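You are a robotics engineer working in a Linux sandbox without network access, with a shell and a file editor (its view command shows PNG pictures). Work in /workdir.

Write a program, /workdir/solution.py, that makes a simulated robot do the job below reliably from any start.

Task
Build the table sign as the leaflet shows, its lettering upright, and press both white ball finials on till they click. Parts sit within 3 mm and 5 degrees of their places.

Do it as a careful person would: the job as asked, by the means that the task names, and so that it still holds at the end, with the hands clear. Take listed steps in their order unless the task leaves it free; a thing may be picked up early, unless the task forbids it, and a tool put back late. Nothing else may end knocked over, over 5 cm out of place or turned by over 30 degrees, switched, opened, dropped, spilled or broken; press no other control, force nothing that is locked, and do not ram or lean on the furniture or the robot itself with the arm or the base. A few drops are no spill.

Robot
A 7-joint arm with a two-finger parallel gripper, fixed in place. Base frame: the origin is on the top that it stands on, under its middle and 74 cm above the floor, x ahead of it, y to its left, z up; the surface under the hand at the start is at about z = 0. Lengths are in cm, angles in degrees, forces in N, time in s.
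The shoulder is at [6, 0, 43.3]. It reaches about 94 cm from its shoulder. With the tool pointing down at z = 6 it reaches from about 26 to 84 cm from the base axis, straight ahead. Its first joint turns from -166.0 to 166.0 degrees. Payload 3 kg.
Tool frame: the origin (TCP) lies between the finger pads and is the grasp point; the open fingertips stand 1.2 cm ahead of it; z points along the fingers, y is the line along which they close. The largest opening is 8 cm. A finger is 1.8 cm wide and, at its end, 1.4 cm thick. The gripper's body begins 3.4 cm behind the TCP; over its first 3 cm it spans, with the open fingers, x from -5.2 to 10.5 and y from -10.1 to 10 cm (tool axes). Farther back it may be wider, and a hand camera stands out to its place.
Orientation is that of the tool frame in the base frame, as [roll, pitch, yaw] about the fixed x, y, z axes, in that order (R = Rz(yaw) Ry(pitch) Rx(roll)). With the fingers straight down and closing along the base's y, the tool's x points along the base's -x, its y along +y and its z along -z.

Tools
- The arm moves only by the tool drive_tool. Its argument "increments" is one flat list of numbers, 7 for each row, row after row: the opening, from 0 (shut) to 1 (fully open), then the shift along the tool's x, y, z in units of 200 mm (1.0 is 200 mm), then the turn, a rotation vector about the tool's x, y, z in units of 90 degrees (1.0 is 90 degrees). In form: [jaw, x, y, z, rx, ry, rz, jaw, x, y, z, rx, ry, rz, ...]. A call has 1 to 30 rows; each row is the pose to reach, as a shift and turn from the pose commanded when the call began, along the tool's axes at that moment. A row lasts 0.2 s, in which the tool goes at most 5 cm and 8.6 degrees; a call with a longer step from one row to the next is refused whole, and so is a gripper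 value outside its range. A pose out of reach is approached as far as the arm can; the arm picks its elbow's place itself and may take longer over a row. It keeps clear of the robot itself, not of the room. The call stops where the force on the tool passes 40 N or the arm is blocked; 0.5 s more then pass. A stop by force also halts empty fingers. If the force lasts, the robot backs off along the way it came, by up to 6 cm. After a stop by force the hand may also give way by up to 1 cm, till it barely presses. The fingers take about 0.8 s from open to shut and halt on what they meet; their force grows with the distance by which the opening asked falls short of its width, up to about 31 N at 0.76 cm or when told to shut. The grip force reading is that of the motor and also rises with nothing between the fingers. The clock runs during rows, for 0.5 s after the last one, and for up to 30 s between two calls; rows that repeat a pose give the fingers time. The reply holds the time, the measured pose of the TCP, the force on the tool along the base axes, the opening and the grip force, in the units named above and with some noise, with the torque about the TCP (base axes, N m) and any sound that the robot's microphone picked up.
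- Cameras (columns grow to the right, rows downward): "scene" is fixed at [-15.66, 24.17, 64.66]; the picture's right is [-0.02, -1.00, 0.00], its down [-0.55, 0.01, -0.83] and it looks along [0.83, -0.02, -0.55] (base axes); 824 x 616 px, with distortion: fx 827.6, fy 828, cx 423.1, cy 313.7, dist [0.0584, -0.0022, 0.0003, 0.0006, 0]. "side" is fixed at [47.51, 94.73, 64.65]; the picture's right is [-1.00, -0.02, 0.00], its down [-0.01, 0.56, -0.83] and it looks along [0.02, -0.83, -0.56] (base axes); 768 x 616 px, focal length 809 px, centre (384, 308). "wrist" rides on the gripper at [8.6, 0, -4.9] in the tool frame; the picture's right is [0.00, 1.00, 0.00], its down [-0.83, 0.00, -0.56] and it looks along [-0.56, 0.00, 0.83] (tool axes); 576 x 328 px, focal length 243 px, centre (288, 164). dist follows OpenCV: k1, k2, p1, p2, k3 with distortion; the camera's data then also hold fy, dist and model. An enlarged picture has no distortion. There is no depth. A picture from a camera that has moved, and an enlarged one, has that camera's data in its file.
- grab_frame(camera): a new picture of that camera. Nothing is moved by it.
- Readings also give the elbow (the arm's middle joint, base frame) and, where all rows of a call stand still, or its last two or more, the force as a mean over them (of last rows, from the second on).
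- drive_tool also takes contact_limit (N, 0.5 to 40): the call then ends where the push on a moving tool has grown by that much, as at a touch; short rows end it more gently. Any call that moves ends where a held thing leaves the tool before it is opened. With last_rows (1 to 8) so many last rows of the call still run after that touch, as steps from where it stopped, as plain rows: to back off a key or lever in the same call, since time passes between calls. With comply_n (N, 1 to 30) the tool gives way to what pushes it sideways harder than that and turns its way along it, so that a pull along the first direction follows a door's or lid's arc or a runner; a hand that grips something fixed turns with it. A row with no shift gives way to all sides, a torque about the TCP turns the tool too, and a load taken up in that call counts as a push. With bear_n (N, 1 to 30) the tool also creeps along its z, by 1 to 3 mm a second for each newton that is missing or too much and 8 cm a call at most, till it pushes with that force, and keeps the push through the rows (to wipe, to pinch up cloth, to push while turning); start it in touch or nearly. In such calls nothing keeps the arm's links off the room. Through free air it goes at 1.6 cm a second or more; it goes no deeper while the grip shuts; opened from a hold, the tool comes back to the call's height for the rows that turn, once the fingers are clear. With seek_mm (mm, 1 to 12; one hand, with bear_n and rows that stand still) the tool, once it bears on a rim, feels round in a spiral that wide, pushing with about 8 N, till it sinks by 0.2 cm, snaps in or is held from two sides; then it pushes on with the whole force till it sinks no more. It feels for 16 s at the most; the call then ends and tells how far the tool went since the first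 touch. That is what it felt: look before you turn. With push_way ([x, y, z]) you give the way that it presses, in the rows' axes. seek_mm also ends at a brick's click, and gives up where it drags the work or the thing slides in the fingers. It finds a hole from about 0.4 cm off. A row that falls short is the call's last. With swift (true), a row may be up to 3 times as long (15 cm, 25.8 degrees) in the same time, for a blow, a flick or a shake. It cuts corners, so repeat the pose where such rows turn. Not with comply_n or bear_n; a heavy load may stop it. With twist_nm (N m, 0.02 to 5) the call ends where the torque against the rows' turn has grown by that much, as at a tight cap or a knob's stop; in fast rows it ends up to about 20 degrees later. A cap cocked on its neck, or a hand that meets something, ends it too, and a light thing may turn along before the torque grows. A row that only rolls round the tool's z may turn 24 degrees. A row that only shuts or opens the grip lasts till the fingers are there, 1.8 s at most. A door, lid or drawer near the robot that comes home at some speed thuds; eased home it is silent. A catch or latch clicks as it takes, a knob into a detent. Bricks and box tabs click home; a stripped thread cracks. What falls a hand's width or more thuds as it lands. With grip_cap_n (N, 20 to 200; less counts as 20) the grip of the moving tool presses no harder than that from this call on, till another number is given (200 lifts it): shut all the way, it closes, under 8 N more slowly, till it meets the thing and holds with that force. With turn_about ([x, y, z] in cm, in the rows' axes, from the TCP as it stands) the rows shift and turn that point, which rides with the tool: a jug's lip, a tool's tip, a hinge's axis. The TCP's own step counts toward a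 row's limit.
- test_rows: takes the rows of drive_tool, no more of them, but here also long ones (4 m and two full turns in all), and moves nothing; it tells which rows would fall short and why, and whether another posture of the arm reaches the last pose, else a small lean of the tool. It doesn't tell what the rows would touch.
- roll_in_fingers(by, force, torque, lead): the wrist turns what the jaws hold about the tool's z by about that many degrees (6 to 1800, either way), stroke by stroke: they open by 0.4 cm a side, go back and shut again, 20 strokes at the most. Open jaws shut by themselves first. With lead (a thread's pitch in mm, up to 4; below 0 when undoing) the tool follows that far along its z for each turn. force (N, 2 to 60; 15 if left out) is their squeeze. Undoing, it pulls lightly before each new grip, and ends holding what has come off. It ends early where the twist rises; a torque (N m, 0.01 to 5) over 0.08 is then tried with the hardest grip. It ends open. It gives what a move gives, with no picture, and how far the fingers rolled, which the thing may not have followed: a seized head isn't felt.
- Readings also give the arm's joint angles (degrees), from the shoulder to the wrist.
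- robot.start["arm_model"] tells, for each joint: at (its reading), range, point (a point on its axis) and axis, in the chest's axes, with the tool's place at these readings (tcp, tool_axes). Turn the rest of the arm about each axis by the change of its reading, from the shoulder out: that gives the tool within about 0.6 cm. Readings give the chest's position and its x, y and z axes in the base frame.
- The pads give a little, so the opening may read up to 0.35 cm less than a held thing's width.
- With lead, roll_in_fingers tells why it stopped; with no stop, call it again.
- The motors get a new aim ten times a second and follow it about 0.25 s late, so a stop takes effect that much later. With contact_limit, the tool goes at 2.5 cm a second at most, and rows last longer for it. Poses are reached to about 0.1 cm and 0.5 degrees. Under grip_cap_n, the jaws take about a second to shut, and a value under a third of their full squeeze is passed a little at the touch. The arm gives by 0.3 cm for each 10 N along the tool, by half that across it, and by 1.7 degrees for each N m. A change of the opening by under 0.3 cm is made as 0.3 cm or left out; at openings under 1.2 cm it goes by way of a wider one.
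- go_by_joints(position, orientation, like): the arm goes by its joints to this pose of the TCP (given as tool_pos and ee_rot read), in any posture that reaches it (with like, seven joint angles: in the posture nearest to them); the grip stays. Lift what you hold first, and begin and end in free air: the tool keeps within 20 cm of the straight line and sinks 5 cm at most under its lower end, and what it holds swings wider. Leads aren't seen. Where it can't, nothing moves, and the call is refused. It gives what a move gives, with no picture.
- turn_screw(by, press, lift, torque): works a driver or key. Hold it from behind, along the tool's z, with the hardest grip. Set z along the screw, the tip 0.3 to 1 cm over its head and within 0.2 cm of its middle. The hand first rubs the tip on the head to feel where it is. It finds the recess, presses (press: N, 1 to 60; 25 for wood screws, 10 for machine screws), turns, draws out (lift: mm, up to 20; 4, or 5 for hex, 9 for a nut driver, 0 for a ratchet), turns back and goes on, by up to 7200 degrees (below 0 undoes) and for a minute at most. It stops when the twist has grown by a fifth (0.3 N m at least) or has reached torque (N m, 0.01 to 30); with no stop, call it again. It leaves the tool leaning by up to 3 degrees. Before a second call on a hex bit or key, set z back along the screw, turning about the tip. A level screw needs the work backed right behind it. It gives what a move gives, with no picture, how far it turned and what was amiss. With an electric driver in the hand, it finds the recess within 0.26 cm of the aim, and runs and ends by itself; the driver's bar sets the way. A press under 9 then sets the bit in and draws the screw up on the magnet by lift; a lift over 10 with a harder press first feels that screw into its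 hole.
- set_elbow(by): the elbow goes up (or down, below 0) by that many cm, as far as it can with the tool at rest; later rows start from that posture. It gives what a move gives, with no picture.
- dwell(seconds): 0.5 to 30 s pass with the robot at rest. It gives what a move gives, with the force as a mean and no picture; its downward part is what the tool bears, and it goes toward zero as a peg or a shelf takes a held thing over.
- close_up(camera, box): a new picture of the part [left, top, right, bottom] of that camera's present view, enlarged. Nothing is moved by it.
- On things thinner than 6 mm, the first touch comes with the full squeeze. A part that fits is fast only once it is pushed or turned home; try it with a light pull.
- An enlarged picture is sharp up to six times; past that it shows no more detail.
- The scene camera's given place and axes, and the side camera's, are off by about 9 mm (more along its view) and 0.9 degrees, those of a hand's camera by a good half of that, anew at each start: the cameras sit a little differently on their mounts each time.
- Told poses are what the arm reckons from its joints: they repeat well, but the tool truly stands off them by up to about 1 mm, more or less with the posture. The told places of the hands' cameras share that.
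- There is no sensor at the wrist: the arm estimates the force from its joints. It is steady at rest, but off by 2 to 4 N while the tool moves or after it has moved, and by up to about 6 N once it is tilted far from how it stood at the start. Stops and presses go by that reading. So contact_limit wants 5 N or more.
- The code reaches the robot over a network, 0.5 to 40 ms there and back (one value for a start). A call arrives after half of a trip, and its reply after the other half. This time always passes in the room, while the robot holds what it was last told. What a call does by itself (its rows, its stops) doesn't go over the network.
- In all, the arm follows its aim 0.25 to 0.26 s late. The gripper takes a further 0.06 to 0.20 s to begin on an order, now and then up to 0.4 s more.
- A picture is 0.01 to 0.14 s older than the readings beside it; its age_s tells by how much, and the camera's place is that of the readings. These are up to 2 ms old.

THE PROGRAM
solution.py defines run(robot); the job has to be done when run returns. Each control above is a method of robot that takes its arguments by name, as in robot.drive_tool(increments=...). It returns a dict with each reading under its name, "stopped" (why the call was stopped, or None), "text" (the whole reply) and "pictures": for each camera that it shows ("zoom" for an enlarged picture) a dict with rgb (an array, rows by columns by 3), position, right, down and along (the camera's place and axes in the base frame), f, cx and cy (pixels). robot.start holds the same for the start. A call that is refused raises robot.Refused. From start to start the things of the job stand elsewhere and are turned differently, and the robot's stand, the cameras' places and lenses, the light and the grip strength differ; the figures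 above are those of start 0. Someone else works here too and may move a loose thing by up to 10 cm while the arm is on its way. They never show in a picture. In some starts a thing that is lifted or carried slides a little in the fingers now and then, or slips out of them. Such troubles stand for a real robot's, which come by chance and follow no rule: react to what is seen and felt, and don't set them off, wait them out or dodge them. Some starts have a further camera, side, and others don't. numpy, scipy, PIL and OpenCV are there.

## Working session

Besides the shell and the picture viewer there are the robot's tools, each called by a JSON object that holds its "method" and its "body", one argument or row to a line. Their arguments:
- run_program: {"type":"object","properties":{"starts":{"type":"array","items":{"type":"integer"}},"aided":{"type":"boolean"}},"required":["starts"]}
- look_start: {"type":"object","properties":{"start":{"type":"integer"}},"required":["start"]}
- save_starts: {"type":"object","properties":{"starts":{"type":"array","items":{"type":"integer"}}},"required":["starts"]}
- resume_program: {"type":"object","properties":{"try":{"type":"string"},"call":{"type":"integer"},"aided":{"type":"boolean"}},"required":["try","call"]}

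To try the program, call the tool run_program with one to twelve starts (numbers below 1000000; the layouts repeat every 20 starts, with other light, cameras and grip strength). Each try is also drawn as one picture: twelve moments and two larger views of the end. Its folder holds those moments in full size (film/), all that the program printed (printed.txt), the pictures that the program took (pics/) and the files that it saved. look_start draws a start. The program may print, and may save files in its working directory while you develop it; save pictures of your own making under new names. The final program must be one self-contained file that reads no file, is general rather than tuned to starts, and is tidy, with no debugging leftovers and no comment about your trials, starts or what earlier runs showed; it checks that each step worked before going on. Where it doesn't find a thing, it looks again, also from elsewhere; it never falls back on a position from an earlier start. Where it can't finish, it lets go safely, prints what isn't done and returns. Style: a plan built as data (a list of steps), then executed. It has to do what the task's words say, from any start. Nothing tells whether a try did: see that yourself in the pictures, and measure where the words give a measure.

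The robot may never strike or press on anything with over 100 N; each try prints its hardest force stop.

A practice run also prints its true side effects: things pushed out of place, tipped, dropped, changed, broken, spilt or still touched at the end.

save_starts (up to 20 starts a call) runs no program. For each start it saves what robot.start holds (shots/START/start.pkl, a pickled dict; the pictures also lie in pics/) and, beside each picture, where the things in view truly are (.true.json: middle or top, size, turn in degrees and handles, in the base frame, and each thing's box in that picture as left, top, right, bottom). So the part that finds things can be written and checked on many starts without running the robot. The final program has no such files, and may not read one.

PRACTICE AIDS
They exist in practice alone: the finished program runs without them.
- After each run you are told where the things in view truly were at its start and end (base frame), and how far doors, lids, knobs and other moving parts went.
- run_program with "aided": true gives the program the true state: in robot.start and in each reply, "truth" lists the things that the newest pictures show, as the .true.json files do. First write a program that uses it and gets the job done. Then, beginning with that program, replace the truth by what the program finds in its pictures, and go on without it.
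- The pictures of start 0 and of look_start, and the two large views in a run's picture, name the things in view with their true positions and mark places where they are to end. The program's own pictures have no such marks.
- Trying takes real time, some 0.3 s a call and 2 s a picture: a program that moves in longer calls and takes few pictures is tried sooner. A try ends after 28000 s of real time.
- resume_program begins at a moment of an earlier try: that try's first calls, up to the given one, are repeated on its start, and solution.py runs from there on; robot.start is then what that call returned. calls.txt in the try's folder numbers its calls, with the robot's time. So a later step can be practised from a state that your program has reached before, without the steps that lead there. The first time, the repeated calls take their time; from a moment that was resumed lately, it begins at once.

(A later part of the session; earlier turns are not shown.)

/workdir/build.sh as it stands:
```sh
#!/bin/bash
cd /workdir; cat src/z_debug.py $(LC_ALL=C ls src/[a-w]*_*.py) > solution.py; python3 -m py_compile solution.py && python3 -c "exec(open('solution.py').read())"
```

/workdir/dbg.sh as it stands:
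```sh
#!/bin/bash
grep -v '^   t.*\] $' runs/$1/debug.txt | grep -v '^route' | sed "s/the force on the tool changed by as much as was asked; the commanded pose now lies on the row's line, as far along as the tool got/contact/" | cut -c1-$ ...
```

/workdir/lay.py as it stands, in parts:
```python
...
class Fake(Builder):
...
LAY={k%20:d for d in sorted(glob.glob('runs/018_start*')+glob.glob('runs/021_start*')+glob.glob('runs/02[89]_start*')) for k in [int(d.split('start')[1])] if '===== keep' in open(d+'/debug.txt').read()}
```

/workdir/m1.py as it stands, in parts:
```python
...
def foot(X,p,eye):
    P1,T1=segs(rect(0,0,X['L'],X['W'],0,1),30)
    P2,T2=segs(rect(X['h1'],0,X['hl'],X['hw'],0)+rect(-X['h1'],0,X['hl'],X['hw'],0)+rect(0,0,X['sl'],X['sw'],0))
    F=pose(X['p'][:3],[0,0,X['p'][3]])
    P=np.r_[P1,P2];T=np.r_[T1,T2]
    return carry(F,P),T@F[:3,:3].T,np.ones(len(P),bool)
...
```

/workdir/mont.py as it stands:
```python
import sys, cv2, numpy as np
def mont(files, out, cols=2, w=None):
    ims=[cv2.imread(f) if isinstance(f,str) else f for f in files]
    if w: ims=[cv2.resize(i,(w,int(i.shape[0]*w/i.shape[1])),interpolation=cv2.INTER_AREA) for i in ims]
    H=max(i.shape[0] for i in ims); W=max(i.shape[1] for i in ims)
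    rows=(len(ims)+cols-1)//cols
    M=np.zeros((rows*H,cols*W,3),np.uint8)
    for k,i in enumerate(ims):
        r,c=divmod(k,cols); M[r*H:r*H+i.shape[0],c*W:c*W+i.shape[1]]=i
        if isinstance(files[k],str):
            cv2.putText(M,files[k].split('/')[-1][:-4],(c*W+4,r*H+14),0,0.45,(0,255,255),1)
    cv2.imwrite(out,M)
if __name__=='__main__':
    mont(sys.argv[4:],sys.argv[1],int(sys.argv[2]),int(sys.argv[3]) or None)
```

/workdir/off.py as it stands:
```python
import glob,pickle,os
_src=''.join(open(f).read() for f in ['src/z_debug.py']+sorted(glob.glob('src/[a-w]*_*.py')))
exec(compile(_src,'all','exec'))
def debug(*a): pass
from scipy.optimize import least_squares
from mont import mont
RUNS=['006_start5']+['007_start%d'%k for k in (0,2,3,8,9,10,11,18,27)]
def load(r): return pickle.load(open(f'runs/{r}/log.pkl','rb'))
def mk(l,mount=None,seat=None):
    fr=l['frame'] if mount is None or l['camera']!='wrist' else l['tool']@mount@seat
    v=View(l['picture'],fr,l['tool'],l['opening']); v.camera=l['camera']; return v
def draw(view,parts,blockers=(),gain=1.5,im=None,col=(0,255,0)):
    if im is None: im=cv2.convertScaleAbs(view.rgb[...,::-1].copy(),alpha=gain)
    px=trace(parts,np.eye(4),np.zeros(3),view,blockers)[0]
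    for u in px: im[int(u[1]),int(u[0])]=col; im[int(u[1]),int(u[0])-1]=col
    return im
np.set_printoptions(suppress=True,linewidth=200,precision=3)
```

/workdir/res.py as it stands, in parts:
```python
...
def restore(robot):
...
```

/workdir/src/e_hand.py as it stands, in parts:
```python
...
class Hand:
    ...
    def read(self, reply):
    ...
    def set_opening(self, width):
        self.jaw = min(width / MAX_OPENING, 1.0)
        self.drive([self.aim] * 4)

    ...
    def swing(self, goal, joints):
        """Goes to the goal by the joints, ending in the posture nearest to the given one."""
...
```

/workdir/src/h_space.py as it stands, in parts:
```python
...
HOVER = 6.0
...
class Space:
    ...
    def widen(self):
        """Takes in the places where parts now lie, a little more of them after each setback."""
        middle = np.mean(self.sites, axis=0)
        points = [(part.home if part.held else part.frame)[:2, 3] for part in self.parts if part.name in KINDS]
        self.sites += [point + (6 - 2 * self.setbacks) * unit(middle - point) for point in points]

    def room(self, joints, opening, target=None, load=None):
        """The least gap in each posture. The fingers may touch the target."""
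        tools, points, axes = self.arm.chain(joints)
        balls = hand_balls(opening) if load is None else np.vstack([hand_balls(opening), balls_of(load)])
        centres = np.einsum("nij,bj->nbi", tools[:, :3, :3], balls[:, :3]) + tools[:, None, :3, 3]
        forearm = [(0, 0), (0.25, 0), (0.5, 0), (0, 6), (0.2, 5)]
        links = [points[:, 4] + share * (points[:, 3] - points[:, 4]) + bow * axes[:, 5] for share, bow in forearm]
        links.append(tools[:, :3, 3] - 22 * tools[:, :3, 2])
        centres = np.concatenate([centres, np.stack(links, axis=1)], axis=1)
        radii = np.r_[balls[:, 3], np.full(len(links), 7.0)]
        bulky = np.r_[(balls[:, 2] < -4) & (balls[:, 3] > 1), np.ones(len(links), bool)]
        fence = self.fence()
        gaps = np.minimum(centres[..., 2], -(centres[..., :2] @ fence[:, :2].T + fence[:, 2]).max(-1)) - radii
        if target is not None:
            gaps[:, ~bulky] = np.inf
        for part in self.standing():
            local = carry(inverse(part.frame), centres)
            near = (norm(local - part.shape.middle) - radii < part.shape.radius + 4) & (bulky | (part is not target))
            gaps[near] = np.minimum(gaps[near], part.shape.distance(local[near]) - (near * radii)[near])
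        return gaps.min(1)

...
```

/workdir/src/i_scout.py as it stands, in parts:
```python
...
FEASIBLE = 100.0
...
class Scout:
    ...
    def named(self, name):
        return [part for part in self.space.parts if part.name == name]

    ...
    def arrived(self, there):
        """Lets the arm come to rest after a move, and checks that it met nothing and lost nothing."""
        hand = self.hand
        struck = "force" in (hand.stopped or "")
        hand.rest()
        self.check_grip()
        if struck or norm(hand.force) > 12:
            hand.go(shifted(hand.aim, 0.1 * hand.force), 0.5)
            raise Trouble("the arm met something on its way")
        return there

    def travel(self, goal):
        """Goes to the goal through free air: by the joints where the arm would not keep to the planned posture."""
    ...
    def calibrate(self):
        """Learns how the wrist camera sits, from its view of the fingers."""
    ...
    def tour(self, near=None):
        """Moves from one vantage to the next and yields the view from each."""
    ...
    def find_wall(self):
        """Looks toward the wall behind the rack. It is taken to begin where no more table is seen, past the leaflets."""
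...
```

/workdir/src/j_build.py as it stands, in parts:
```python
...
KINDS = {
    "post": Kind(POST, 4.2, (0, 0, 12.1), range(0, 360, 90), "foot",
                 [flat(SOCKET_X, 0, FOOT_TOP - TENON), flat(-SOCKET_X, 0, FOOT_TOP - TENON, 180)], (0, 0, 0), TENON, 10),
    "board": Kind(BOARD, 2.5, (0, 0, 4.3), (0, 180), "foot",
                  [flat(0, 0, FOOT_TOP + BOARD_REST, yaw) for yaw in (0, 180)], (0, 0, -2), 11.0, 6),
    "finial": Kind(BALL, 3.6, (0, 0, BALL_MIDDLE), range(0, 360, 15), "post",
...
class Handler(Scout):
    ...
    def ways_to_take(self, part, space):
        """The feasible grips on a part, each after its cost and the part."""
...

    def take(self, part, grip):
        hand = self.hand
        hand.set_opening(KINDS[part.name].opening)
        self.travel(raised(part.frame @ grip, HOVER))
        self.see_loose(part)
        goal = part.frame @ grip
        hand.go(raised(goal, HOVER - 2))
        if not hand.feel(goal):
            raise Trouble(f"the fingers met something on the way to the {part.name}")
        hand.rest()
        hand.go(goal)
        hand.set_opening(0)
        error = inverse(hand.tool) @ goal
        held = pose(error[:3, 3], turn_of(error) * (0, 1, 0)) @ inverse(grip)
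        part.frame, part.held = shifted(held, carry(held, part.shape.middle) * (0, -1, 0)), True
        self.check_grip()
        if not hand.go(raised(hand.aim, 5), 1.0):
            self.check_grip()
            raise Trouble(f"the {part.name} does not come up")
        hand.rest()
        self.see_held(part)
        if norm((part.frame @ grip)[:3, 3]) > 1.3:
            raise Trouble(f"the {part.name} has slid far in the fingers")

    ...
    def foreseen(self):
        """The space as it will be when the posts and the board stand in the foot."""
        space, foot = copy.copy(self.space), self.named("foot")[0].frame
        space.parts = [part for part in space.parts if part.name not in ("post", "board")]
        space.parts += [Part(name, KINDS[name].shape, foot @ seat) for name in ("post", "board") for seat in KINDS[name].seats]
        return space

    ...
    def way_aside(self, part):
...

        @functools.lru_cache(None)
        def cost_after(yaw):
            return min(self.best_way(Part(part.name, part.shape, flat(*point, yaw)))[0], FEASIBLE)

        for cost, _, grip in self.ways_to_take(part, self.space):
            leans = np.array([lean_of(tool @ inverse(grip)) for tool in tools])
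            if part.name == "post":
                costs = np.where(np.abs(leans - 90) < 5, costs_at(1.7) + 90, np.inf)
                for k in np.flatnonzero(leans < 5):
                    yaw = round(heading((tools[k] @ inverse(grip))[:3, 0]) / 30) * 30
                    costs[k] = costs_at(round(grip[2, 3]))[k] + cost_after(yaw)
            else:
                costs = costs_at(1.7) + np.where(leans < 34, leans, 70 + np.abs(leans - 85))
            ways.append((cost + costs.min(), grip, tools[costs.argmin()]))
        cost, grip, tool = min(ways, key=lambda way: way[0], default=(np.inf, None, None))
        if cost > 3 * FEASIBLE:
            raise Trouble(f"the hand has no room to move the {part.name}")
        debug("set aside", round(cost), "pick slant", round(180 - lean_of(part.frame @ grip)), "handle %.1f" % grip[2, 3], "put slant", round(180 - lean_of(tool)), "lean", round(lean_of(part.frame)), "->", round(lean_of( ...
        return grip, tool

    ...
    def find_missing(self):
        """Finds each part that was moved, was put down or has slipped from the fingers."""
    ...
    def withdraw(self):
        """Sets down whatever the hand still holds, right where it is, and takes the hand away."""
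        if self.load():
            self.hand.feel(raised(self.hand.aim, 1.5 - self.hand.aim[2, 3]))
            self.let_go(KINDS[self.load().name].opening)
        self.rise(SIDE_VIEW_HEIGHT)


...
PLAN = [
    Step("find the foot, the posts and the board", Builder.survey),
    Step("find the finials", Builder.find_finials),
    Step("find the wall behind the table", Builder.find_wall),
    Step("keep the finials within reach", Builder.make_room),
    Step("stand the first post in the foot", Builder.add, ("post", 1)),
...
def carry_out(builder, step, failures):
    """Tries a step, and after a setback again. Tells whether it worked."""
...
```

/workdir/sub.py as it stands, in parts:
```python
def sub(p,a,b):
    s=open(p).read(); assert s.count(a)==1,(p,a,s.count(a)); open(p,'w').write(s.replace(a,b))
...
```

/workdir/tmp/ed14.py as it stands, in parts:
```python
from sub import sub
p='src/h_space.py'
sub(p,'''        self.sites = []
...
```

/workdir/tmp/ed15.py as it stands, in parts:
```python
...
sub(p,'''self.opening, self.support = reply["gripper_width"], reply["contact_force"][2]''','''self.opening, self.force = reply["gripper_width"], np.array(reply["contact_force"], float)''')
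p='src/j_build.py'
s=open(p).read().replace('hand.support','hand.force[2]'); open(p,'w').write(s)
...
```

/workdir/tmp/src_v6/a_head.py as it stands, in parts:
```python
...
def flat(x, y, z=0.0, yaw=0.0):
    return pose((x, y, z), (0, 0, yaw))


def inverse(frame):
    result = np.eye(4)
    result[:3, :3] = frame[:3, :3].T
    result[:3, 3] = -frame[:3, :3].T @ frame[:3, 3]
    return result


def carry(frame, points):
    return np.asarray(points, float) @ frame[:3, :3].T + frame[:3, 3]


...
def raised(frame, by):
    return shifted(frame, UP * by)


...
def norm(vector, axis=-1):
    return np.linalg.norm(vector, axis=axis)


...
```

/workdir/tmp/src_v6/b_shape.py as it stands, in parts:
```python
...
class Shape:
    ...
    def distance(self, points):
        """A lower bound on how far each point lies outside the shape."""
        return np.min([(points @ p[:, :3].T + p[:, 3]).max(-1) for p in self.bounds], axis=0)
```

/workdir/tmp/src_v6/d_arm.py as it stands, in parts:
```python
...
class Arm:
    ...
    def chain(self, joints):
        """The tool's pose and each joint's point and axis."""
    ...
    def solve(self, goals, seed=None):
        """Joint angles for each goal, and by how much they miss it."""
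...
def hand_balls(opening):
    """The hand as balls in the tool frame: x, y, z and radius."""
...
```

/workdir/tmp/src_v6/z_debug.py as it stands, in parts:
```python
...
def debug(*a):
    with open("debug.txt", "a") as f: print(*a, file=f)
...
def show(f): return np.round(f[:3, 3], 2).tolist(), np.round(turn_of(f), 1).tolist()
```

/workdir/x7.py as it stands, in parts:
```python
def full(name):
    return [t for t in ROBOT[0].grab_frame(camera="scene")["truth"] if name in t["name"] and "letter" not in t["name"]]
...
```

```bash
cd /workdir && sed -i 's/norm(hand.force) > 12/norm(hand.force) > 10/' src/i_scout.py && grep -n " 12[2-6]\.. s" runs/042_start546/calls.txt; ./dbg.sh 042_start550 200 | sed -n '/put the second finial/,$p' | grep -v "^fit.*\]  q\|^stroke\|^eased\|^lower\|^TRUTH" | head -40; echo; ./dbg.sh 042_start541 200 | sed -n '/stand the first/,/stand the second/p' | grep -v "^fit.*\]  q\|^stroke\|^eased\|^lower\|^TRUTH" | head -40
```

```text
55:55 122.0 s drive_tool
56:56 123.0 s dwell
57:57 123.8 s drive_tool
58:58 124.5 s drive_tool
59:59 125.3 s drive_tool
60:60 126.3 s dwell
===== put the second finial on 
best grip finial 12.5 ([0.0, 0.0, 1.69], [-81.0, -140.4, -14.3])
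fit ['finial'] held q 0.90 [-0.03  0.   -0.01] [ 0.  -0.1  0. ] -> ([39.32, 32.01, 4.89], [-0.0, -0.2, 0.0]) n43 L91
   t 752.6 p [24.27, 39.08, 21.31] F [-1.1, -1.8, 1.1] w 0.0 q [72, 7, -7, 147, 12, 32, 18] ['heard: thud', 'stopped in row 20: the held thing left the tool; the commanded pose is now the measured one
TROUBLE the finial is not in the fingers  
spot finial ([32.47, 48.24, 0.0], [0.0, 0.0, 0.0]) 0.82
EXAMINED finial q 0.93 [32.68 48.16  1.11] lean 88 [(50, 40), (88, 111), (88, 111)] 
best grip finial inf False
free spot [ 2. 56.  0.] 10.833337263974581 0.9791666666666666
set aside 85 pick slant 10 handle 1.2 put slant 10 lean 88 -> 88
   t 844.5 p [32.92, 48.67, 3.48] F [0.4, -1.7, 1.2] w 3.6 q [71, 47, -10, 121, -14, 7, 78] ['the forearm leant on something, up to 46 N', 'hardest press of base, trunk or arm so far: 45 N', 'stops so
TROUBLE the fingers met something on the way to the finial  
   t 845.2 p [32.83, 48.62, 4.47] F [-0.1, -1.5, 0.3] w 3.6 q [71, 46, -10, 122, -14, 8, 78] ['the forearm leant on something, up to 4 N', 'hardest press of base, trunk or arm so far: 45 N', 'stops so
   t 845.9 p [32.89, 48.69, 5.48] F [0.3, -1.9, -0.2] w 3.6 q [71, 44, -10, 122, -14, 9, 78] ['hardest press of base, trunk or arm so far: 45 N', 'stops so far: 1']
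   t 846.6 p [32.88, 48.64, 6.43] F [-0.3, -1.5, -0.6] w 3.6 q [71, 42, -10, 123, -14, 10, 78] ['hardest press of base, trunk or arm so far: 45 N', 'stops so far: 1']
   t 847.6 p [32.88, 48.64, 6.39] F [-0.3, -1.8, -0.6] w 3.6 q [71, 42, -10, 123, -14, 10, 78] ['hardest press of base, trunk or arm so far: 45 N', 'stops so far: 1']
best grip finial inf False
free spot [42. 25.  0.] 10.600561161094788 0.9895833333333334
set aside 93 pick slant 10 handle 1.2 put slant 10 lean 88 -> 88
   t 859.0 p [32.88, 48.64, 6.39] F [-0.3, -1.9, -0.7] w 3.6 q [71, 42, -10, 123, -14, 10, 78] ['hardest press of base, trunk or arm so far: 45 N', 'stops so far: 1']
   t 860.2 p [32.55, 48.13, 7.6] F [0.0, -1.0, 1.3] w 3.6 q [72, 40, -10, 125, -14, 12, 78] ['hardest press of base, trunk or arm so far: 45 N', 'stops so far: 1']
   t 861.2 p [32.55, 48.14, 7.6] F [0.0, -1.2, 0.9] w 3.6 q [72, 40, -10, 125, -14, 12, 78] ['hardest press of base, trunk or arm so far: 45 N', 'stops so far: 1']
   t 862.3 p [32.55, 48.14, 7.59] F [0.2, -1.2, 1.1] w 3.6 q [72, 40, -10, 125, -14, 12, 78] ['hardest press of base, trunk or arm so far: 45 N', 'stops so far: 1']
   t 863.3 p [32.55, 48.14, 7.59] F [0.1, -1.3, 0.9] w 3.6 q [72, 40, -10, 125, -14, 12, 78] ['hardest press of base, trunk or arm so far: 45 N', 'stops so far: 1']
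   t 864.0 p [32.55, 48.14, 7.59] F [0.1, -1.1, 1.2] w 3.6 q [72, 40, -10, 125, -14, 12, 78] ['hardest press of base, trunk or arm so far: 45 N', 'stops so far: 1']
   t 865.0 p [32.55, 48.14, 7.59] F [0.1, -1.2, 1.2] w 3.6 q [72, 40, -10, 125, -14, 12, 78] ['hardest press of base, trunk or arm so far: 45 N', 'stops so far: 1']
   t 866.2 p [32.58, 48.24, 5.64] F [-1.2, 0.1, 1.2] w 3.6 q [71, 43, -9, 123, -13, 10, 77] ['hardest press of base, trunk or arm so far: 45 N', 'stops so far: 1']
   t 868.1 p [32.88, 48.87, 3.49] F [0.6, -1.6, -0.5] w 3.6 q [71, 47, -10, 120, -13, 7, 78] ['the forearm leant on something, up to 44 N', 'hardest press of base, trunk or arm so far: 45 N', 'stops s
TROUBLE the fingers met something on the way to the finial  
   t 868.8 p [32.75, 48.74, 4.4] F [-0.8, -1.4, 0.5] w 3.6 q [72, 46, -10, 122, -13, 8, 78] ['the forearm leant on something, up to 11 N', 'hardest press of base, trunk or arm so far: 45 N', 'stops so
   t 869.5 p [32.82, 48.8, 5.47] F [-0.6, -2.6, 0.9] w 3.6 q [71, 44, -10, 122, -13, 9, 77] ['hardest press of base, trunk or arm so far: 45 N', 'stops so far: 2']
   t 870.3 p [32.81, 48.77, 6.36] F [0.1, -2.0, 0.4] w 3.6 q [71, 43, -10, 123, -13, 10, 77] ['hardest press of base, trunk or arm so far: 45 N', 'stops so far: 2']
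   t 871.3 p [32.83, 48.79, 6.37] F [0.0, -1.9, 0.3] w 3.6 q [71, 43, -10, 123, -13, 10, 77] ['hardest press of base, trunk or arm so far: 45 N', 'stops so far: 2']
best grip finial inf False
free spot [42. 25.  0.] 10.600561161094788 0.9895833333333334
set aside 95 pick slant 0 handle 1.2 put slant 10 lean 88 -> 81
   t 882.4 p [32.83, 48.79, 6.37] F [0.2, -2.0, 0.3] w 3.6 q [71, 43, -10, 123, -13, 10, 77] ['hardest press of base, trunk or arm so far: 45 N', 'stops so far: 2']
   t 884.0 p [32.54, 48.15, 7.49] F [-0.3, -1.7, -0.5] w 3.6 q [57, 40, 4, 122, -7, 18, 66] ['hardest press of base, trunk or arm so far: 45 N', 'stops so far: 2']
   t 885.0 p [32.53, 48.17, 7.49] F [-0.5, -1.5, -0.4] w 3.6 q [57, 40, 4, 122, -7, 18, 66] ['hardest press of base, trunk or arm so far: 45 N', 'stops so far: 2']
   t 886.1 p [32.51, 48.18, 7.37] F [0.0, -1.2, 0.6] w 3.6 q [57, 40, 3, 122, -8, 18, 67] ['hardest press of base, trunk or arm so far: 45 N', 'stops so far: 2']

===== stand the first post in the foot 
best grip post 3.9 ([-0.0, 0.0, 12.1], [0.0, 180.0, 0.0])
   t 126.6 p [66.62, 35.92, 17.52] F [0.3, -0.8, -2.2] w 0.0 q [31, 46, -1, 88, 0, 46, 75] ['stopped in row 6: the held thing left the tool; the commanded pose is now the measured one']
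TROUBLE the post is not in the fingers  
EXAMINED post q 0.85 [66.61 36.01  7.95] lean 0 [(0, 322)] 
best grip post 4.9 ([-0.0, 0.0, 12.1], [0.0, 180.0, 0.0])
fit ['post'] held q 0.86 [-0.08  0.07  1.67] [-0.3 -0.5 -0.1] -> ([62.16, 40.45, 4.0], [0.2, -0.7, -44.7]) n347 L23
TROUBLE the post has slid far in the fingers  
BY JOINTS [   8.   47.   36.   81.  -34.   58. -129.] [  34.   40.   -0.   83.   -4.   52. -144.]
EXAMINED post q 0.83 [62.09 40.54  7.92] lean 0 [(0, 323)] 
best grip post 4.8 ([0.0, -0.0, 12.1], [179.3, 0.0, 15.7])
fit ['post'] held q 0.92 [-0.26  0.    1.99] [-0.1  0.2 -0. ] -> ([62.15, 40.45, 3.61], [-0.0, -0.1, -44.8]) n345 L31
TROUBLE the post has slid far in the fingers  
EXAMINED post q 0.87 [62.09 40.53  7.92] lean 0 [(0, 361)] 
best grip post 8.2 ([0.0, 0.0, 12.1], [0.0, 180.0, 0.0])
fit ['post'] held q 0.89 [0.04 0.   0.03] [-0.1  0.2  0.1] -> ([66.6, 36.01, 5.65], [0.4, 0.2, -44.2]) n357 L39
BY JOINTS [ 69.  15. -50. 123.  15.  48.  62.] [ 20.   9.  -0. 124.  -1.  47.  73.]
fit ['post'] held q 0.88 [-0.14  0.   -0.01] [-0.  -0.9 -0.1] -> ([58.44, 19.06, 20.01], [-0.1, -0.6, -52.8]) n361 L42
fit ['post'] held q 0.89 [ 0.  0. -0.] [-0. -0.  0.] -> ([58.68, 18.82, 4.55], [-0.1, -0.6, -52.8]) n363 L46
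   t 437.3 p [58.56, 18.93, 13.43] F [0.4, -2.0, 0.3] w 1.78 q [19, 32, 1, 124, 1, 25, 71] ["stopped in row 8: contact"]
===== stand the second post in the foot 
```

```bash
cd /workdir && grep -n "t 844.5" runs/042_start550/debug.txt | cut -c1-700; grep -l "leant" runs/*/debug.txt; grep -h "leant" runs/0[23]*/debug.txt | cut -c1-220 | head; cat > tmp/lean.py <<'E'
exec(open('lay.py').read())
b=Fake('runs/042_start550')
q=np.array([[71, 47, -10, 121, -14, 7, 78]],float)
tools,points,axes=b.arm.chain(q)
print(tools[0].round(2)); print(points[0].round(1)); print(axes[0].round(2))
L=b.named('leaflet')[0]; print(show(L.frame))
for k in range(3,7): print(k, L.shape.distance(carry(inverse(L.frame),points[0,k:k+1])))
forearm = [(0, 0), (0.25, 0), (0.5, 0), (0, 6), (0.2, 5)]
links = np.vstack([points[:, 4] + share * (points[:, 3] - points[:, 4]) + bow * axes[:, 5] for share, bow in forearm])
print(L.shape.distance(carry(inverse(L.frame),links))-7)
hb=hand_balls(3.6); c=carry(tools[0],hb[:,:3])
print((norm(c[:,None]-links)-hb[:,3:]).min(0), hb[(norm(c[:,None]-links)-hb[:,3:]).argmin(0)])
print(carry(inverse(tools[0]),points[0]).round(1))
E
python3 tmp/lean.py; ls runs/042_start550/film | head -20
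```

```text
654:   t 844.5 p [32.92, 48.67, 3.48] F [0.4, -1.7, 1.2] w 3.6 q [71, 47, -10, 121, -14, 7, 78] ['the forearm leant on something, up to 46 N', 'hardest press of base, trunk or arm so far: 45 N', 'stops so far: 1', 'stopped in row 8: the arm was blocked (forearm on something outside); the commanded pose is now the measured one']
runs/017_start19/debug.txt
runs/042_start550/debug.txt
[[-0.98 -0.01  0.18 33.42]
 [-0.    1.    0.02 48.38]
 [-0.18  0.02 -0.98  3.62]
 [ 0.    0.    0.    1.  ]]
[[ 6.   0.  43.3]
 [ 6.   0.  43.3]
 [13.5 21.9 64.8]
 [16.7 26.6 58.9]
 [27.9 39.3 23.5]
 [27.9 39.3 23.5]
 [31.6 48.2 13.5]]
[[ 0.    0.    1.  ]
 [-0.95  0.33  0.  ]
 [ 0.24  0.69  0.68]
 [-0.89  0.43 -0.13]
 [ 0.21  0.14 -0.97]
 [-0.96  0.2  -0.17]
 [ 0.18  0.02 -0.98]]
([44.23, 58.94, 0.0], [0.0, 0.0, -89.5])
3 [47.534]
4 [17.541]
5 [17.541]
6 [9.249]
[10.541 17.433 24.325 15.003 19.772]
[ 2.986 11.678 21.108  4.585 10.663] [[  0.    0.  -15.    7.5]
 [  0.    0.  -15.    7.5]
 [  0.    0.  -15.    7.5]
 [  0.    0.  -15.    7.5]
 [  0.    0.  -15.    7.5]]
[[ 19.9 -47.4 -45. ]
 [ 19.9 -47.4 -45. ]
 [  8.4 -25.2 -64.4]
 [  6.4 -20.5 -57.8]
 [  1.8  -8.6 -20.7]
 [  1.8  -8.6 -20.7]
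 [  0.    0.  -10. ]]
00_0s.png
01_32s.png
02_86s.png
03_164s.png
04_232s.png
05_292s.png
06_420s.png
07_540s.png
08_781s.png
09_1075s.png
10_1193s.png
11_1337s.png
```

```bash
cd /workdir && cat > tmp/ed16.py <<'E'
from sub import sub
p='src/j_build.py'
sub(p,'''    def take(self, part, grip):
        hand = self.hand
        hand.set_opening(KINDS[part.name].opening)
        self.travel(raised(part.frame @ grip, HOVER))
''','''    def mind_elbow(self, goal, part):
        """Swings the elbow to its planned place, where the forearm would otherwise have too little room at the goal."""
        hand = self.hand
        planned = self.arm.solve([hand.aim])[0][0]
        gap, planned_gap = self.space.room(self.arm.solve([goal, goal], [hand.joints, planned])[0], hand.opening, part)
        debug("elbow", gap.round(1), planned_gap.round(1))  # DEBUG
        if gap < min(2.0, planned_gap - 0.1):
            self.arrived(hand.swing(hand.aim, planned))

    def take(self, part, grip):
        hand = self.hand
        hand.set_opening(KINDS[part.name].opening)
        self.travel(raised(part.frame @ grip, HOVER))
        self.mind_elbow(part.frame @ grip, part)
''')
sub('src/h_space.py','np.full(len(links), 7.0)','np.full(len(links), 7.7)')
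E
cat > tmp/room.py <<'E'
exec(open('lay.py').read())
from multiprocessing import Pool
def f(k):
    b=Fake(LAY[k]); out=[]
    for ball in b.named('finial'):
        now,later=(min((w[0] for w in b.ways_to_take(ball,s)),default=FEASIBLE) for s in (b.space,b.foreseen()))
        out.append('%4.0f %4.0f %s'%(now,later,'*' if later>max(15,now+5) else ' '))
    return k,out
with Pool(4) as p: print(p.map(f,sorted(LAY)))
E
python3 tmp/room.py; PYTHONPATH=. python3 tmp/ed16.py; python3 tmp/room.py
```

```text
[(0, ['   3    5  ', '   1    1  ']), (1, ['   5    8  ', '   3    3  ']), (2, ['  12   26 *', '  11    9  ']), (3, ['   3    3  ', '   1    1  ']), (4, ['  14    8  ', '  10    1  ']), (5, ['  10    5  ', '   7    3  ']), (6, ['   8   22 *', '   9    9  ']), (7, ['   6    6  ', '   1    1  ']), (8, ['  24   15  ', '   8    8  ']), (9, ['  10   10  ', '  11   22 *']), (10, ['  20    5  ', '  12   12  ']), (11, ['   3    3  ', '   1    1  ']), (12, ['   1    1  ', '   4    4  ']), (13, ['  46    3  ', '   1    1  ']), (14, ['   1    1  ', ' 100   18  ']), (15, ['   1    5  ', '   4    4  ']), (16, ['   2    4  ', '   0    0  ']), (17, ['   8    4  ', '   1    1  ']), (18, ['   8    6  ', '  14    7  ']), (19, [' 100   47  ', '   0    0  '])]
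[(0, ['   3    5  ', '   1    1  ']), (1, ['   5    8  ', '   3    3  ']), (2, ['  12   26 *', '  11    9  ']), (3, ['   3    3  ', '   1    1  ']), (4, ['  14    8  ', '  10    1  ']), (5, ['  10    5  ', '   7    5  ']), (6, ['   8   25 *', '   9    9  ']), (7, ['   6    6  ', '   1    1  ']), (8, ['  24   15  ', '   8    8  ']), (9, ['  10   12  ', '  11   22 *']), (10, ['  20    5  ', '  12   12  ']), (11, ['   3    3  ', '   2    1  ']), (12, ['   1    1  ', '   4    4  ']), (13, ['  46    4  ', '   1    1  ']), (14, ['   1    1  ', ' 100   18  ']), (15, ['   1    5  ', '   4    5  ']), (16, ['   2    4  ', '   0    0  ']), (17, ['   8    4  ', '   1    3  ']), (18, ['   8    6  ', '  14    7  ']), (19, [' 100   47  ', '   0    0  '])]
```

```bash
cd /workdir && cat > tmp/mkstate2.py <<'E'
exec(open('lay.py').read())
pk=lambda p:(p.name,p.frame,p.mounted,p.home)
def save(d,b,p):
    b.space.parts.remove(p)
    pickle.dump(dict(parts=[pk(x) for x in b.space.parts],missing=[pk(p)],sites=b.space.sites,mount=np.eye(4),seat=b.eyes.seat,bearing=b.bearing),open(d+'/state.pkl','wb'))
d='runs/042_start546'; b=Fake(d); b.space.sites.append(np.array((50,0.)))
p=min(b.named('finial'),key=lambda p:p.frame[0,3]); p.frame=flat(52.8,17.9,20); save(d,b,p)
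d='runs/042_start550'; b=Fake(d); foot=b.named('foot')[0].frame
for post,seat in zip(b.named('post'),KINDS['post'].seats): post.frame,post.mounted=foot@seat,True
bd=b.named('board')[0]; bd.frame,bd.mounted=foot@KINDS['board'].seats[0],True
one,p=b.named('finial'); one.frame,one.mounted=flat(17.2,40.3,15),True
p.frame=flat(24.3,39,20); save(d,b,p)
E
python3 tmp/mkstate2.py; grep -n " 75[3-8]\.. s" runs/042_start550/calls.txt; cat > tmp/tail546.py <<'E'
def run(robot):
    b=restore(robot); b.calibrate(); b.overviews+=list(itertools.islice(b.tour(),3)); b.find_wall()
    b.space.widen(); b.find_missing(); b.space.widen()
    if b.named("post")[0].mounted:
        b.hand.clicks=1
        steps=PLAN[-3:]
    else: steps=PLAN[3:]
    for step in steps:
        debug("=====",step.goal)
        print(step.goal, carry_out(b, step, (Trouble, robot.Refused)))
    b.withdraw()
E
python3 res.py 042_start546 tmp/tail546.py
```

```text
445:445 753.6 s dwell
446:446 754.3 s drive_tool
447:447 755.0 s drive_tool
448:448 755.7 s drive_tool
449:449 756.7 s dwell
450:450 758.5 s drive_tool
```

{"method": "resume_program", "body": {
  "try": "runs/042_start546",
  "call": 60,
  "aided": true
}}

```text
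start 546: the program ran to its end; ended at 968 s after 571 calls; force stops 0; side effects: none; picture: runs/043_start546/film.png
truly, at the start (base frame, cm): terrazzo sign foot middle [22.5, 41.1, 1.6], turned 11.0 degrees; grooved post middle [20.3, 57.5, 8.0], turned 0.0 degrees; grooved post middle [26.7, 57.5, 8.0], turned 0.0 degrees; treats chalkboard middle [32.5, 22.0, 7.2], turned -90.0 degrees; white ball finial middle [16.8, 29.8, 1.1], turned 44.0 degrees; white ball finial middle [28.7, 31.2, 1.1], turned -136.0 degrees; leaflet middle [55.8, 56.7, 13.3], turned -90.0 degrees
truly, at the end (base frame, cm): terrazzo sign foot middle [22.5, 41.1, 1.6], turned 11.0 degrees; grooved post middle [16.0, 39.8, 8.7], turned -168.0 degrees; grooved post middle [29.0, 42.4, 8.7], turned 11.0 degrees; treats chalkboard middle [22.5, 41.1, 9.2], turned -168.0 degrees; white ball finial middle [15.5, 39.7, 16.1], turned -152.0 degrees; white ball finial middle [29.5, 42.5, 16.1], turned -125.0 degrees; leaflet middle [55.8, 56.7, 13.3], turned -90.0 degrees
keep the finials within reach True
stand the first post in the foot True
stand the second post in the foot True
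slide the board down the grooves True
Setback while trying to put the first finial on: the finial is not in the fingers.
Setback while trying to put the first finial on: the finial is not in the fingers.
Setback while trying to put the first finial on: the finial is not in the fingers.
put the first finial on True
have the first finial click home True
put the second finial on True
have the second finial click home True
check the finished sign True
```

```bash
cd /workdir; ./dbg.sh 043_start546 170 | grep "^wall\|^elbow\|^set aside\|^free\|^EXAM\|leant\|left the\|=====" | cut -c1-150; python3 res.py 042_start550 tmp/tail546.py
```

```text
wall 42.2 44.2 [array([32., -1.]), array([ 31., -78.])]
EXAMINED finial q 0.92 [61.05 17.22  1.02] lean 101 [(77, 92), (78, 95), (101, 165)] [('inial', [61.0, 17.3, 1.2], 98.0, 101), ('inial', [28.7, 31.2, 
===== keep the finials within reach
===== stand the first post in the foot
elbow 0.9 0.9
===== stand the second post in the foot
elbow 1.0 1.0
===== slide the board down the grooves
elbow 1.3 1.3
===== put the first finial on
free spot [52. 21.  0.] 15.28961571722867 0.9895833333333334
set aside 86 pick slant 10 handle 1.1 put slant 20 lean 101 -> 91
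elbow 1.7 1.7
   t 498.8 p [61.03, 17.33, 29.26] F [1.3, -0.1, -0.4] w 0.0 q [44, 13, -26, 128, 5, 30, 15] ['heard: thud', 'stopped in row 5: the held thing left th
EXAMINED finial q 0.92 [57.36 15.2   0.92] lean 147 [(147, 174), (147, 173), (147, 174)] [('inial', [57.2, 15.2, 1.2], -13.0, 147), ('inial', [28.7, 3
free spot [50. 16.  0.] 15.35211988348789 1.0
set aside 96 pick slant 11 handle 0.5 put slant 50 lean 147 -> 89
elbow 1.2 1.2
   t 621.4 p [57.26, 15.19, 17.07] F [-0.2, -0.5, -1.1] w 0.0 q [12, 25, 4, 128, 20, 29, -138] ['stopped in row 4: the held thing left the tool; the c
EXAMINED finial q 0.89 [59.3  19.29  0.87] lean 180 [(52, 56), (1, 95), (180, 160)] [('inial', [59.3, 19.3, 1.1], -143.0, 180), ('inial', [28.7, 31.2,
free spot [50. 16.  0.] 15.35211988348789 1.0
set aside 121 pick slant 10 handle 0.6 put slant 50 lean 180 -> 120
elbow 2.3 2.3
   t 721.7 p [51.41, 18.38, 19.82] F [0.5, 1.5, -1.3] w 0.0 q [31, 19, -2, 133, -44, 44, 7] ['heard: thud', 'stopped in row 20: the held thing left th
EXAMINED finial q 0.94 [55.11 23.8   1.19] lean 2 [(45, 43), (53, 45), (2, 87)] [('inial', [55.2, 23.7, 1.1], 22.0, 0), ('inial', [28.7, 31.2, 1.1], -
elbow 1.5 1.5
===== have the first finial click home
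===== put the second finial on
elbow 0.9 0.9
===== have the second finial click home
===== check the finished sign
```

{"method": "resume_program", "body": {
  "try": "runs/042_start550",
  "call": 449,
  "aided": true
}}

```text
start 550: the program ran to its end; ended at 1378 s after 356 calls; force stops 0; side effects: none; picture: runs/044_start550/film.png
truly, at the start (base frame, cm): terrazzo sign foot middle [10.1, 40.0, 1.6], turned 2.0 degrees; grooved post middle [15.3, 62.5, 8.0], turned 0.0 degrees; grooved post middle [21.7, 62.5, 8.0], turned 0.0 degrees; treats chalkboard middle [27.5, 27.0, 7.2], turned -90.0 degrees; white ball finial middle [39.3, 32.0, 1.1], turned 172.0 degrees; white ball finial middle [12.3, 58.3, 1.1], turned 10.0 degrees; leaflet middle [44.2, 59.0, 13.3], turned -89.0 degrees
truly, at the end (base frame, cm): terrazzo sign foot middle [10.1, 40.0, 1.6], turned 2.0 degrees; grooved post middle [16.7, 40.2, 8.7], turned 3.0 degrees; grooved post middle [3.4, 39.8, 8.7], turned -178.0 degrees; treats chalkboard middle [10.1, 40.0, 9.2], turned -179.0 degrees; white ball finial middle [2.9, 39.8, 16.1], turned 62.0 degrees; white ball finial middle [17.2, 40.2, 16.1], turned 71.0 degrees
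Setback while trying to put the second finial on: the finial is not seen in the fingers.
put the second finial on True
have the second finial click home True
check the finished sign True
```

```bash
cd /workdir && ./dbg.sh 044_start550 190 | grep -v "^fit.*\]  q\|^stroke\|^eased\|^lower" | head -30; cat lv.py
```

```text
mount q 0.9540484679577996
wall 40.5 44.5 [array([26., -4.]), array([ 31., -78.])]
spot finial ([32.26, 48.26, 0.0], [0.0, 0.0, 0.0]) 0.81
EXAMINED finial q 0.93 [32.47 48.22  1.13] lean 88 [(48, 37), (3, 29), (88, 107)] [('inial', [32.5, 48.2, 1.2], -135.0, 89), ('inial', [17.2, 40.2, 16.1], 71.0, 0)]
===== put the second finial on
best grip finial inf False
free spot [42. 26.  0.] 11.860422394605342 1.0
set aside 85 pick slant 5 handle 1.2 put slant 10 lean 88 -> 85
elbow 0.4 0.4
fit ['finial'] held q 0.61 [-0.35 -0.07  0.24] [ 0.1 -1.  -0. ] -> ([32.0, 48.79, 5.82], [35.7, 82.2, -34.2]) n91 L15
fit ['finial'] held q 0.69 [ 0.05 -0.02 -0.03] [ 0.  -2.5  0. ] -> ([31.95, 48.77, 5.84], [36.1, 80.0, -33.1]) n90 L16
fit ['finial'] held q 0.82 [ 0.26 -0.04 -0.22] [ 0.1 -1.9  0. ] -> ([31.69, 48.75, 6.07], [36.3, 78.2, -32.3]) n90 L17
TRUTH [('inial', [32.5, 48.0, 6.2], -132.0, 84), ('inial', [17.2, 40.2, 16.1], 71.0, 0)]
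   t 952.7 p [41.75, 25.81, 1.67] F [-1.4, -2.6, 2.3] w 2.37 q [35, 42, 1, 133, 2, 15, -177] ["stopped in row 21: contact"]
spot finial ([41.26, 26.26, 0.0], [0.0, 0.0, 0.0]) 0.81
EXAMINED finial q 0.83 [41.16 26.27  1.12] lean 100 [(54, 48), (4, 48), (100, 103)] [('inial', [41.3, 26.2, 1.1], 62.0, 101), ('inial', [17.2, 40.2, 16.1], 71.0, 0)]
best grip finial inf False
free spot [42. 26.  0.] 11.860422394605342 1.0
set aside 81 pick slant 10 handle 1.1 put slant 10 lean 100 -> 86
elbow 1.9 1.9
fit ['finial'] held q 0.39 [0.03 0.   0.12] [-0.  -0.1  0. ] -> ([42.33, 25.78, 6.24], [-128.9, 20.8, 108.0]) n95 L24
fit ['finial'] held q 0.40 [-0.81  0.09  0.61] [-0.   0.1  0. ] -> ([41.9, 26.33, 5.5], [-129.0, 20.9, 108.0]) n93 L25
fit ['finial'] held q 0.50 [-0.02  0.04  0.02] [-0.   0.5 -0. ] -> ([41.85, 26.33, 5.48], [-129.4, 21.3, 107.8]) n93 L26
TRUTH [('inial', [41.2, 26.1, 6.2], 63.0, 92), ('inial', [17.2, 40.2, 16.1], 71.0, 0)]
TROUBLE the finial is not seen in the fingers [('foot', [10.1, 40.0, 1.6], 2.0, 0), ('post', [16.7, 40.2, 8.7], 3.0, 0), ('post', [3.4, 39.8, 8.7], -178.0, 0), ('board', [10.1, 40.0, 9.2], -
spot finial ([41.51, 25.26, 0.0], [0.0, 0.0, 0.0]) 0.81
BY JOINTS [ 46. -34. -43. 167. -26.  40. -52.] [ 11. -27.   0. 168.   9.  37. -77.]
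EXAMINED finial q 0.85 [41.59 25.34  1.12] lean 101 [(49, 44), (4, 53), (101, 108)] [('inial', [41.8, 25.2, 1.2], 62.0, 101), ('inial', [17.2, 40.2, 16.1], 71.0, 0)]
best grip finial inf False
free spot [42. 26.  0.] 11.860422394605342 1.0
import sys,pickle,cv2,numpy as np
from mont import mont
L=pickle.load(open(f'runs/{sys.argv[1]}/log.pkl','rb'))
idx=eval(sys.argv[2]); 
mont([cv2.convertScaleAbs(L[i]['picture']['rgb'][...,::-1].copy(),alpha=1.3) for i in idx],'tmp/m.png',int(sys.argv[3]) if len(sys.argv)>3 else 2,int(sys.argv[4]) if len(sys.argv)>4 else None)
print(len(L))
```

```bash
cd /workdir && python3 lv.py 044_start550 "[13,14,15,16,22,23,24,25]" 4; ./dbg.sh 044_start550 190 | grep -v "^fit.*\]  q\|^stroke\|^eased\|^lower" | sed -n 31,60p
```

```text
set aside 75 pick slant 50 handle 1.0 put slant 20 lean 101 -> 31
elbow 0.2 0.2
fit ['finial'] held q 0.74 [ 0.02 -0.    0.01] [-0.   0.3  0. ] -> ([42.78, 24.72, 6.31], [-123.5, 30.8, 101.6]) n83 L33
TRUTH [('inial', [41.8, 25.2, 6.2], 62.0, 101), ('inial', [17.2, 40.2, 16.1], 71.0, 0)]
BY JOINTS [   2.   36.   28.  142.   27.    8. -122.] [ 36. -11.   0. 130.   0.  83.  -0.]
spot finial ([41.76, 25.51, 0.0], [0.0, 0.0, 0.0]) 0.8
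EXAMINED finial q 0.94 [41.76 25.34  1.19] lean 2 [(80, 43), (73, 55), (2, 87)] [('inial', [41.9, 25.3, 1.1], 26.0, 0), ('inial', [17.2, 40.2, 16.1], 71.0, 0)]
best grip finial 5.8 ([0.0, 0.0, 1.59], [-22.2, -168.6, -1.9])
elbow 2.4 2.4
fit ['finial'] held q 0.94 [-0.07 -0.01 -0.01] [-0.  -0.4 -0. ] -> ([41.97, 25.28, 4.98], [-0.2, -0.4, 0.1]) n41 L40
TRUTH [('inial', [42.0, 25.3, 6.1], 27.0, 0), ('inial', [17.2, 40.2, 16.1], 71.0, 0)]
fit ['finial'] held q 0.96 [-0.04  0.    0.03] [ 0.  -0.2 -0. ] -> ([3.02, 39.89, 19.9], [0.2, -0.1, 31.8]) n41 L41
TRUTH [('inial', [3.0, 39.9, 21.0], 59.0, 1), ('inial', [17.2, 40.2, 16.1], 71.0, 0)]
TRUTH [('foot', [10.1, 40.0, 1.6], 2.0, 0)]
fit ['finial'] held q 0.94 [ 0.01 -0.   -0.  ] [ 0.  -0.1  0. ] -> ([2.92, 39.86, 17.32], [0.2, -0.2, 31.8]) n41 L43
TRUTH [('inial', [2.9, 39.8, 18.4], 59.0, 1), ('inial', [17.2, 40.2, 16.1], 71.0, 0)]
TRUTH [('foot', [10.1, 40.0, 1.6], 2.0, 0)]
   t 1313.6 p [2.75, 39.88, 16.61] F [0.6, -0.7, 2.1] w 2.19 q [85, 12, 9, 152, 25, 20, 53] ["stopped in row 8: contact"]
   t 1319.0 p [2.76, 39.86, 16.28] F [1.8, -2.3, 18.1] w 2.18 q [85, 12, 9, 153, 25, 19, 53] ['heard: snap']
TRUTH [('inial', [2.9, 39.8, 16.1], 62.0, 0), ('inial', [17.2, 40.2, 16.1], 71.0, 0)]
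===== have the second finial click home
===== check the finished sign
BY JOINTS [ 51. -26.  51. 159.  23.  39.  61.] [ 98. -18.  -0. 160. -10.  37.  85.]Traceback (most recent call last):
  File "/workdir/lv.py", line 3, in <module>
    L=pickle.load(open(f'runs/{sys.argv[1]}/log.pkl','rb'))
                  ~~~~^^^^^^^^^^^^^^^^^^^^^^^^^^^^^^^^^^^^
FileNotFoundError: [Errno 2] No such file or directory: 'runs/044_start550/log.pkl'
```

View /workdir/tmp/m.png

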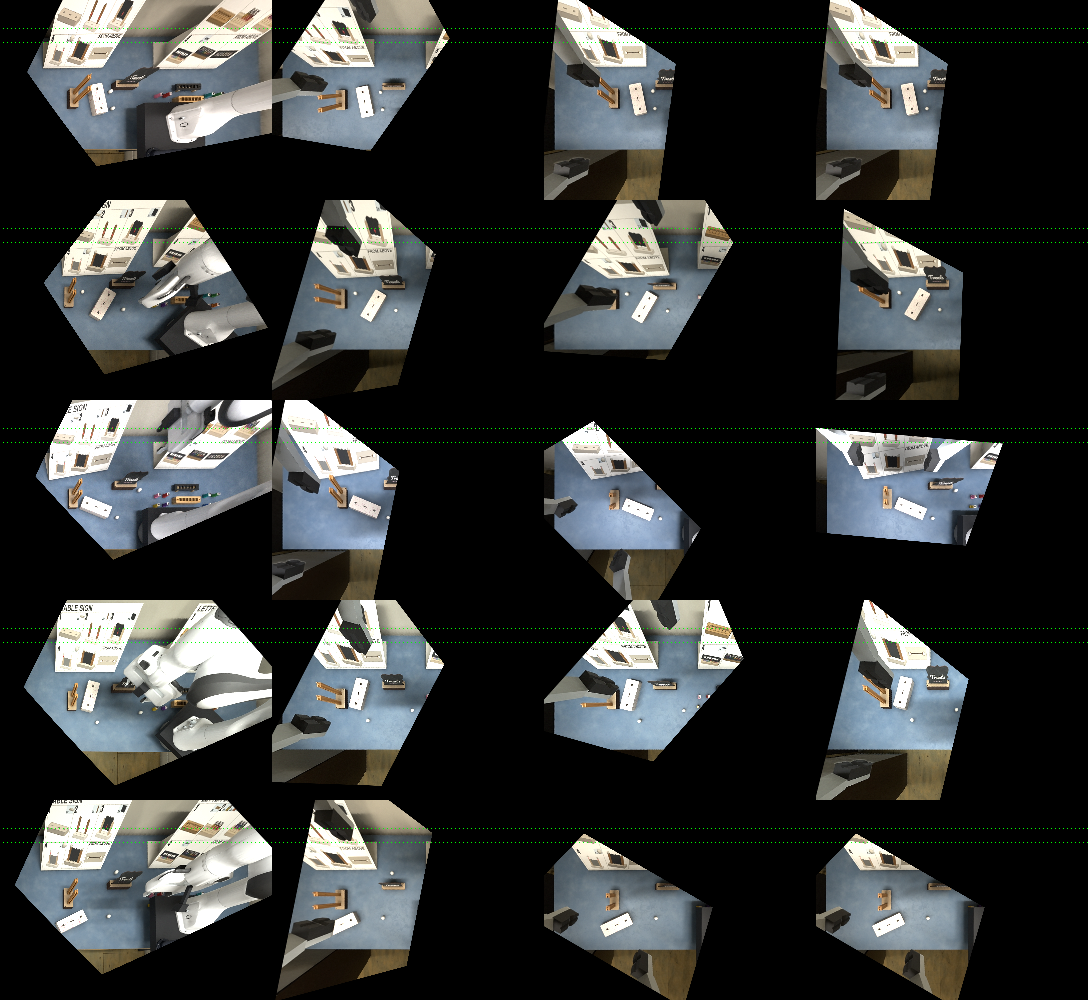

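```bash
cd /workdir && sed -i 's/costs_at(1.7) + 90, np.inf/costs_at(1.7) + FEASIBLE, np.inf/; s/leans, 70 + np.abs(leans - 85)/leans, FEASIBLE + np.abs(leans - 85)/' src/j_build.py && grep -n "FEASIBLE" src/j_build.py | cut -c1-150 && ./build.sh && cp -r src tmp/src_v7
```

```text
68:        return [(cost, part, inverse(part.frame) @ tool) for cost, tool in zip(costs, tools) if cost < FEASIBLE]
219:            return min(self.best_way(Part(part.name, part.shape, flat(*point, yaw)))[0], FEASIBLE)
224:                costs = np.where(np.abs(leans - 90) < 5, costs_at(1.7) + FEASIBLE, np.inf)
229:                costs = costs_at(1.7) + np.where(leans < 34, leans, FEASIBLE + np.abs(leans - 85))
232:        if cost > 3 * FEASIBLE:
294:            now, later = (min((way[0] for way in self.ways_to_take(ball, space)), default=FEASIBLE)
310:            if costs.min() > FEASIBLE:
401:            if cost < 2 * FEASIBLE:
```

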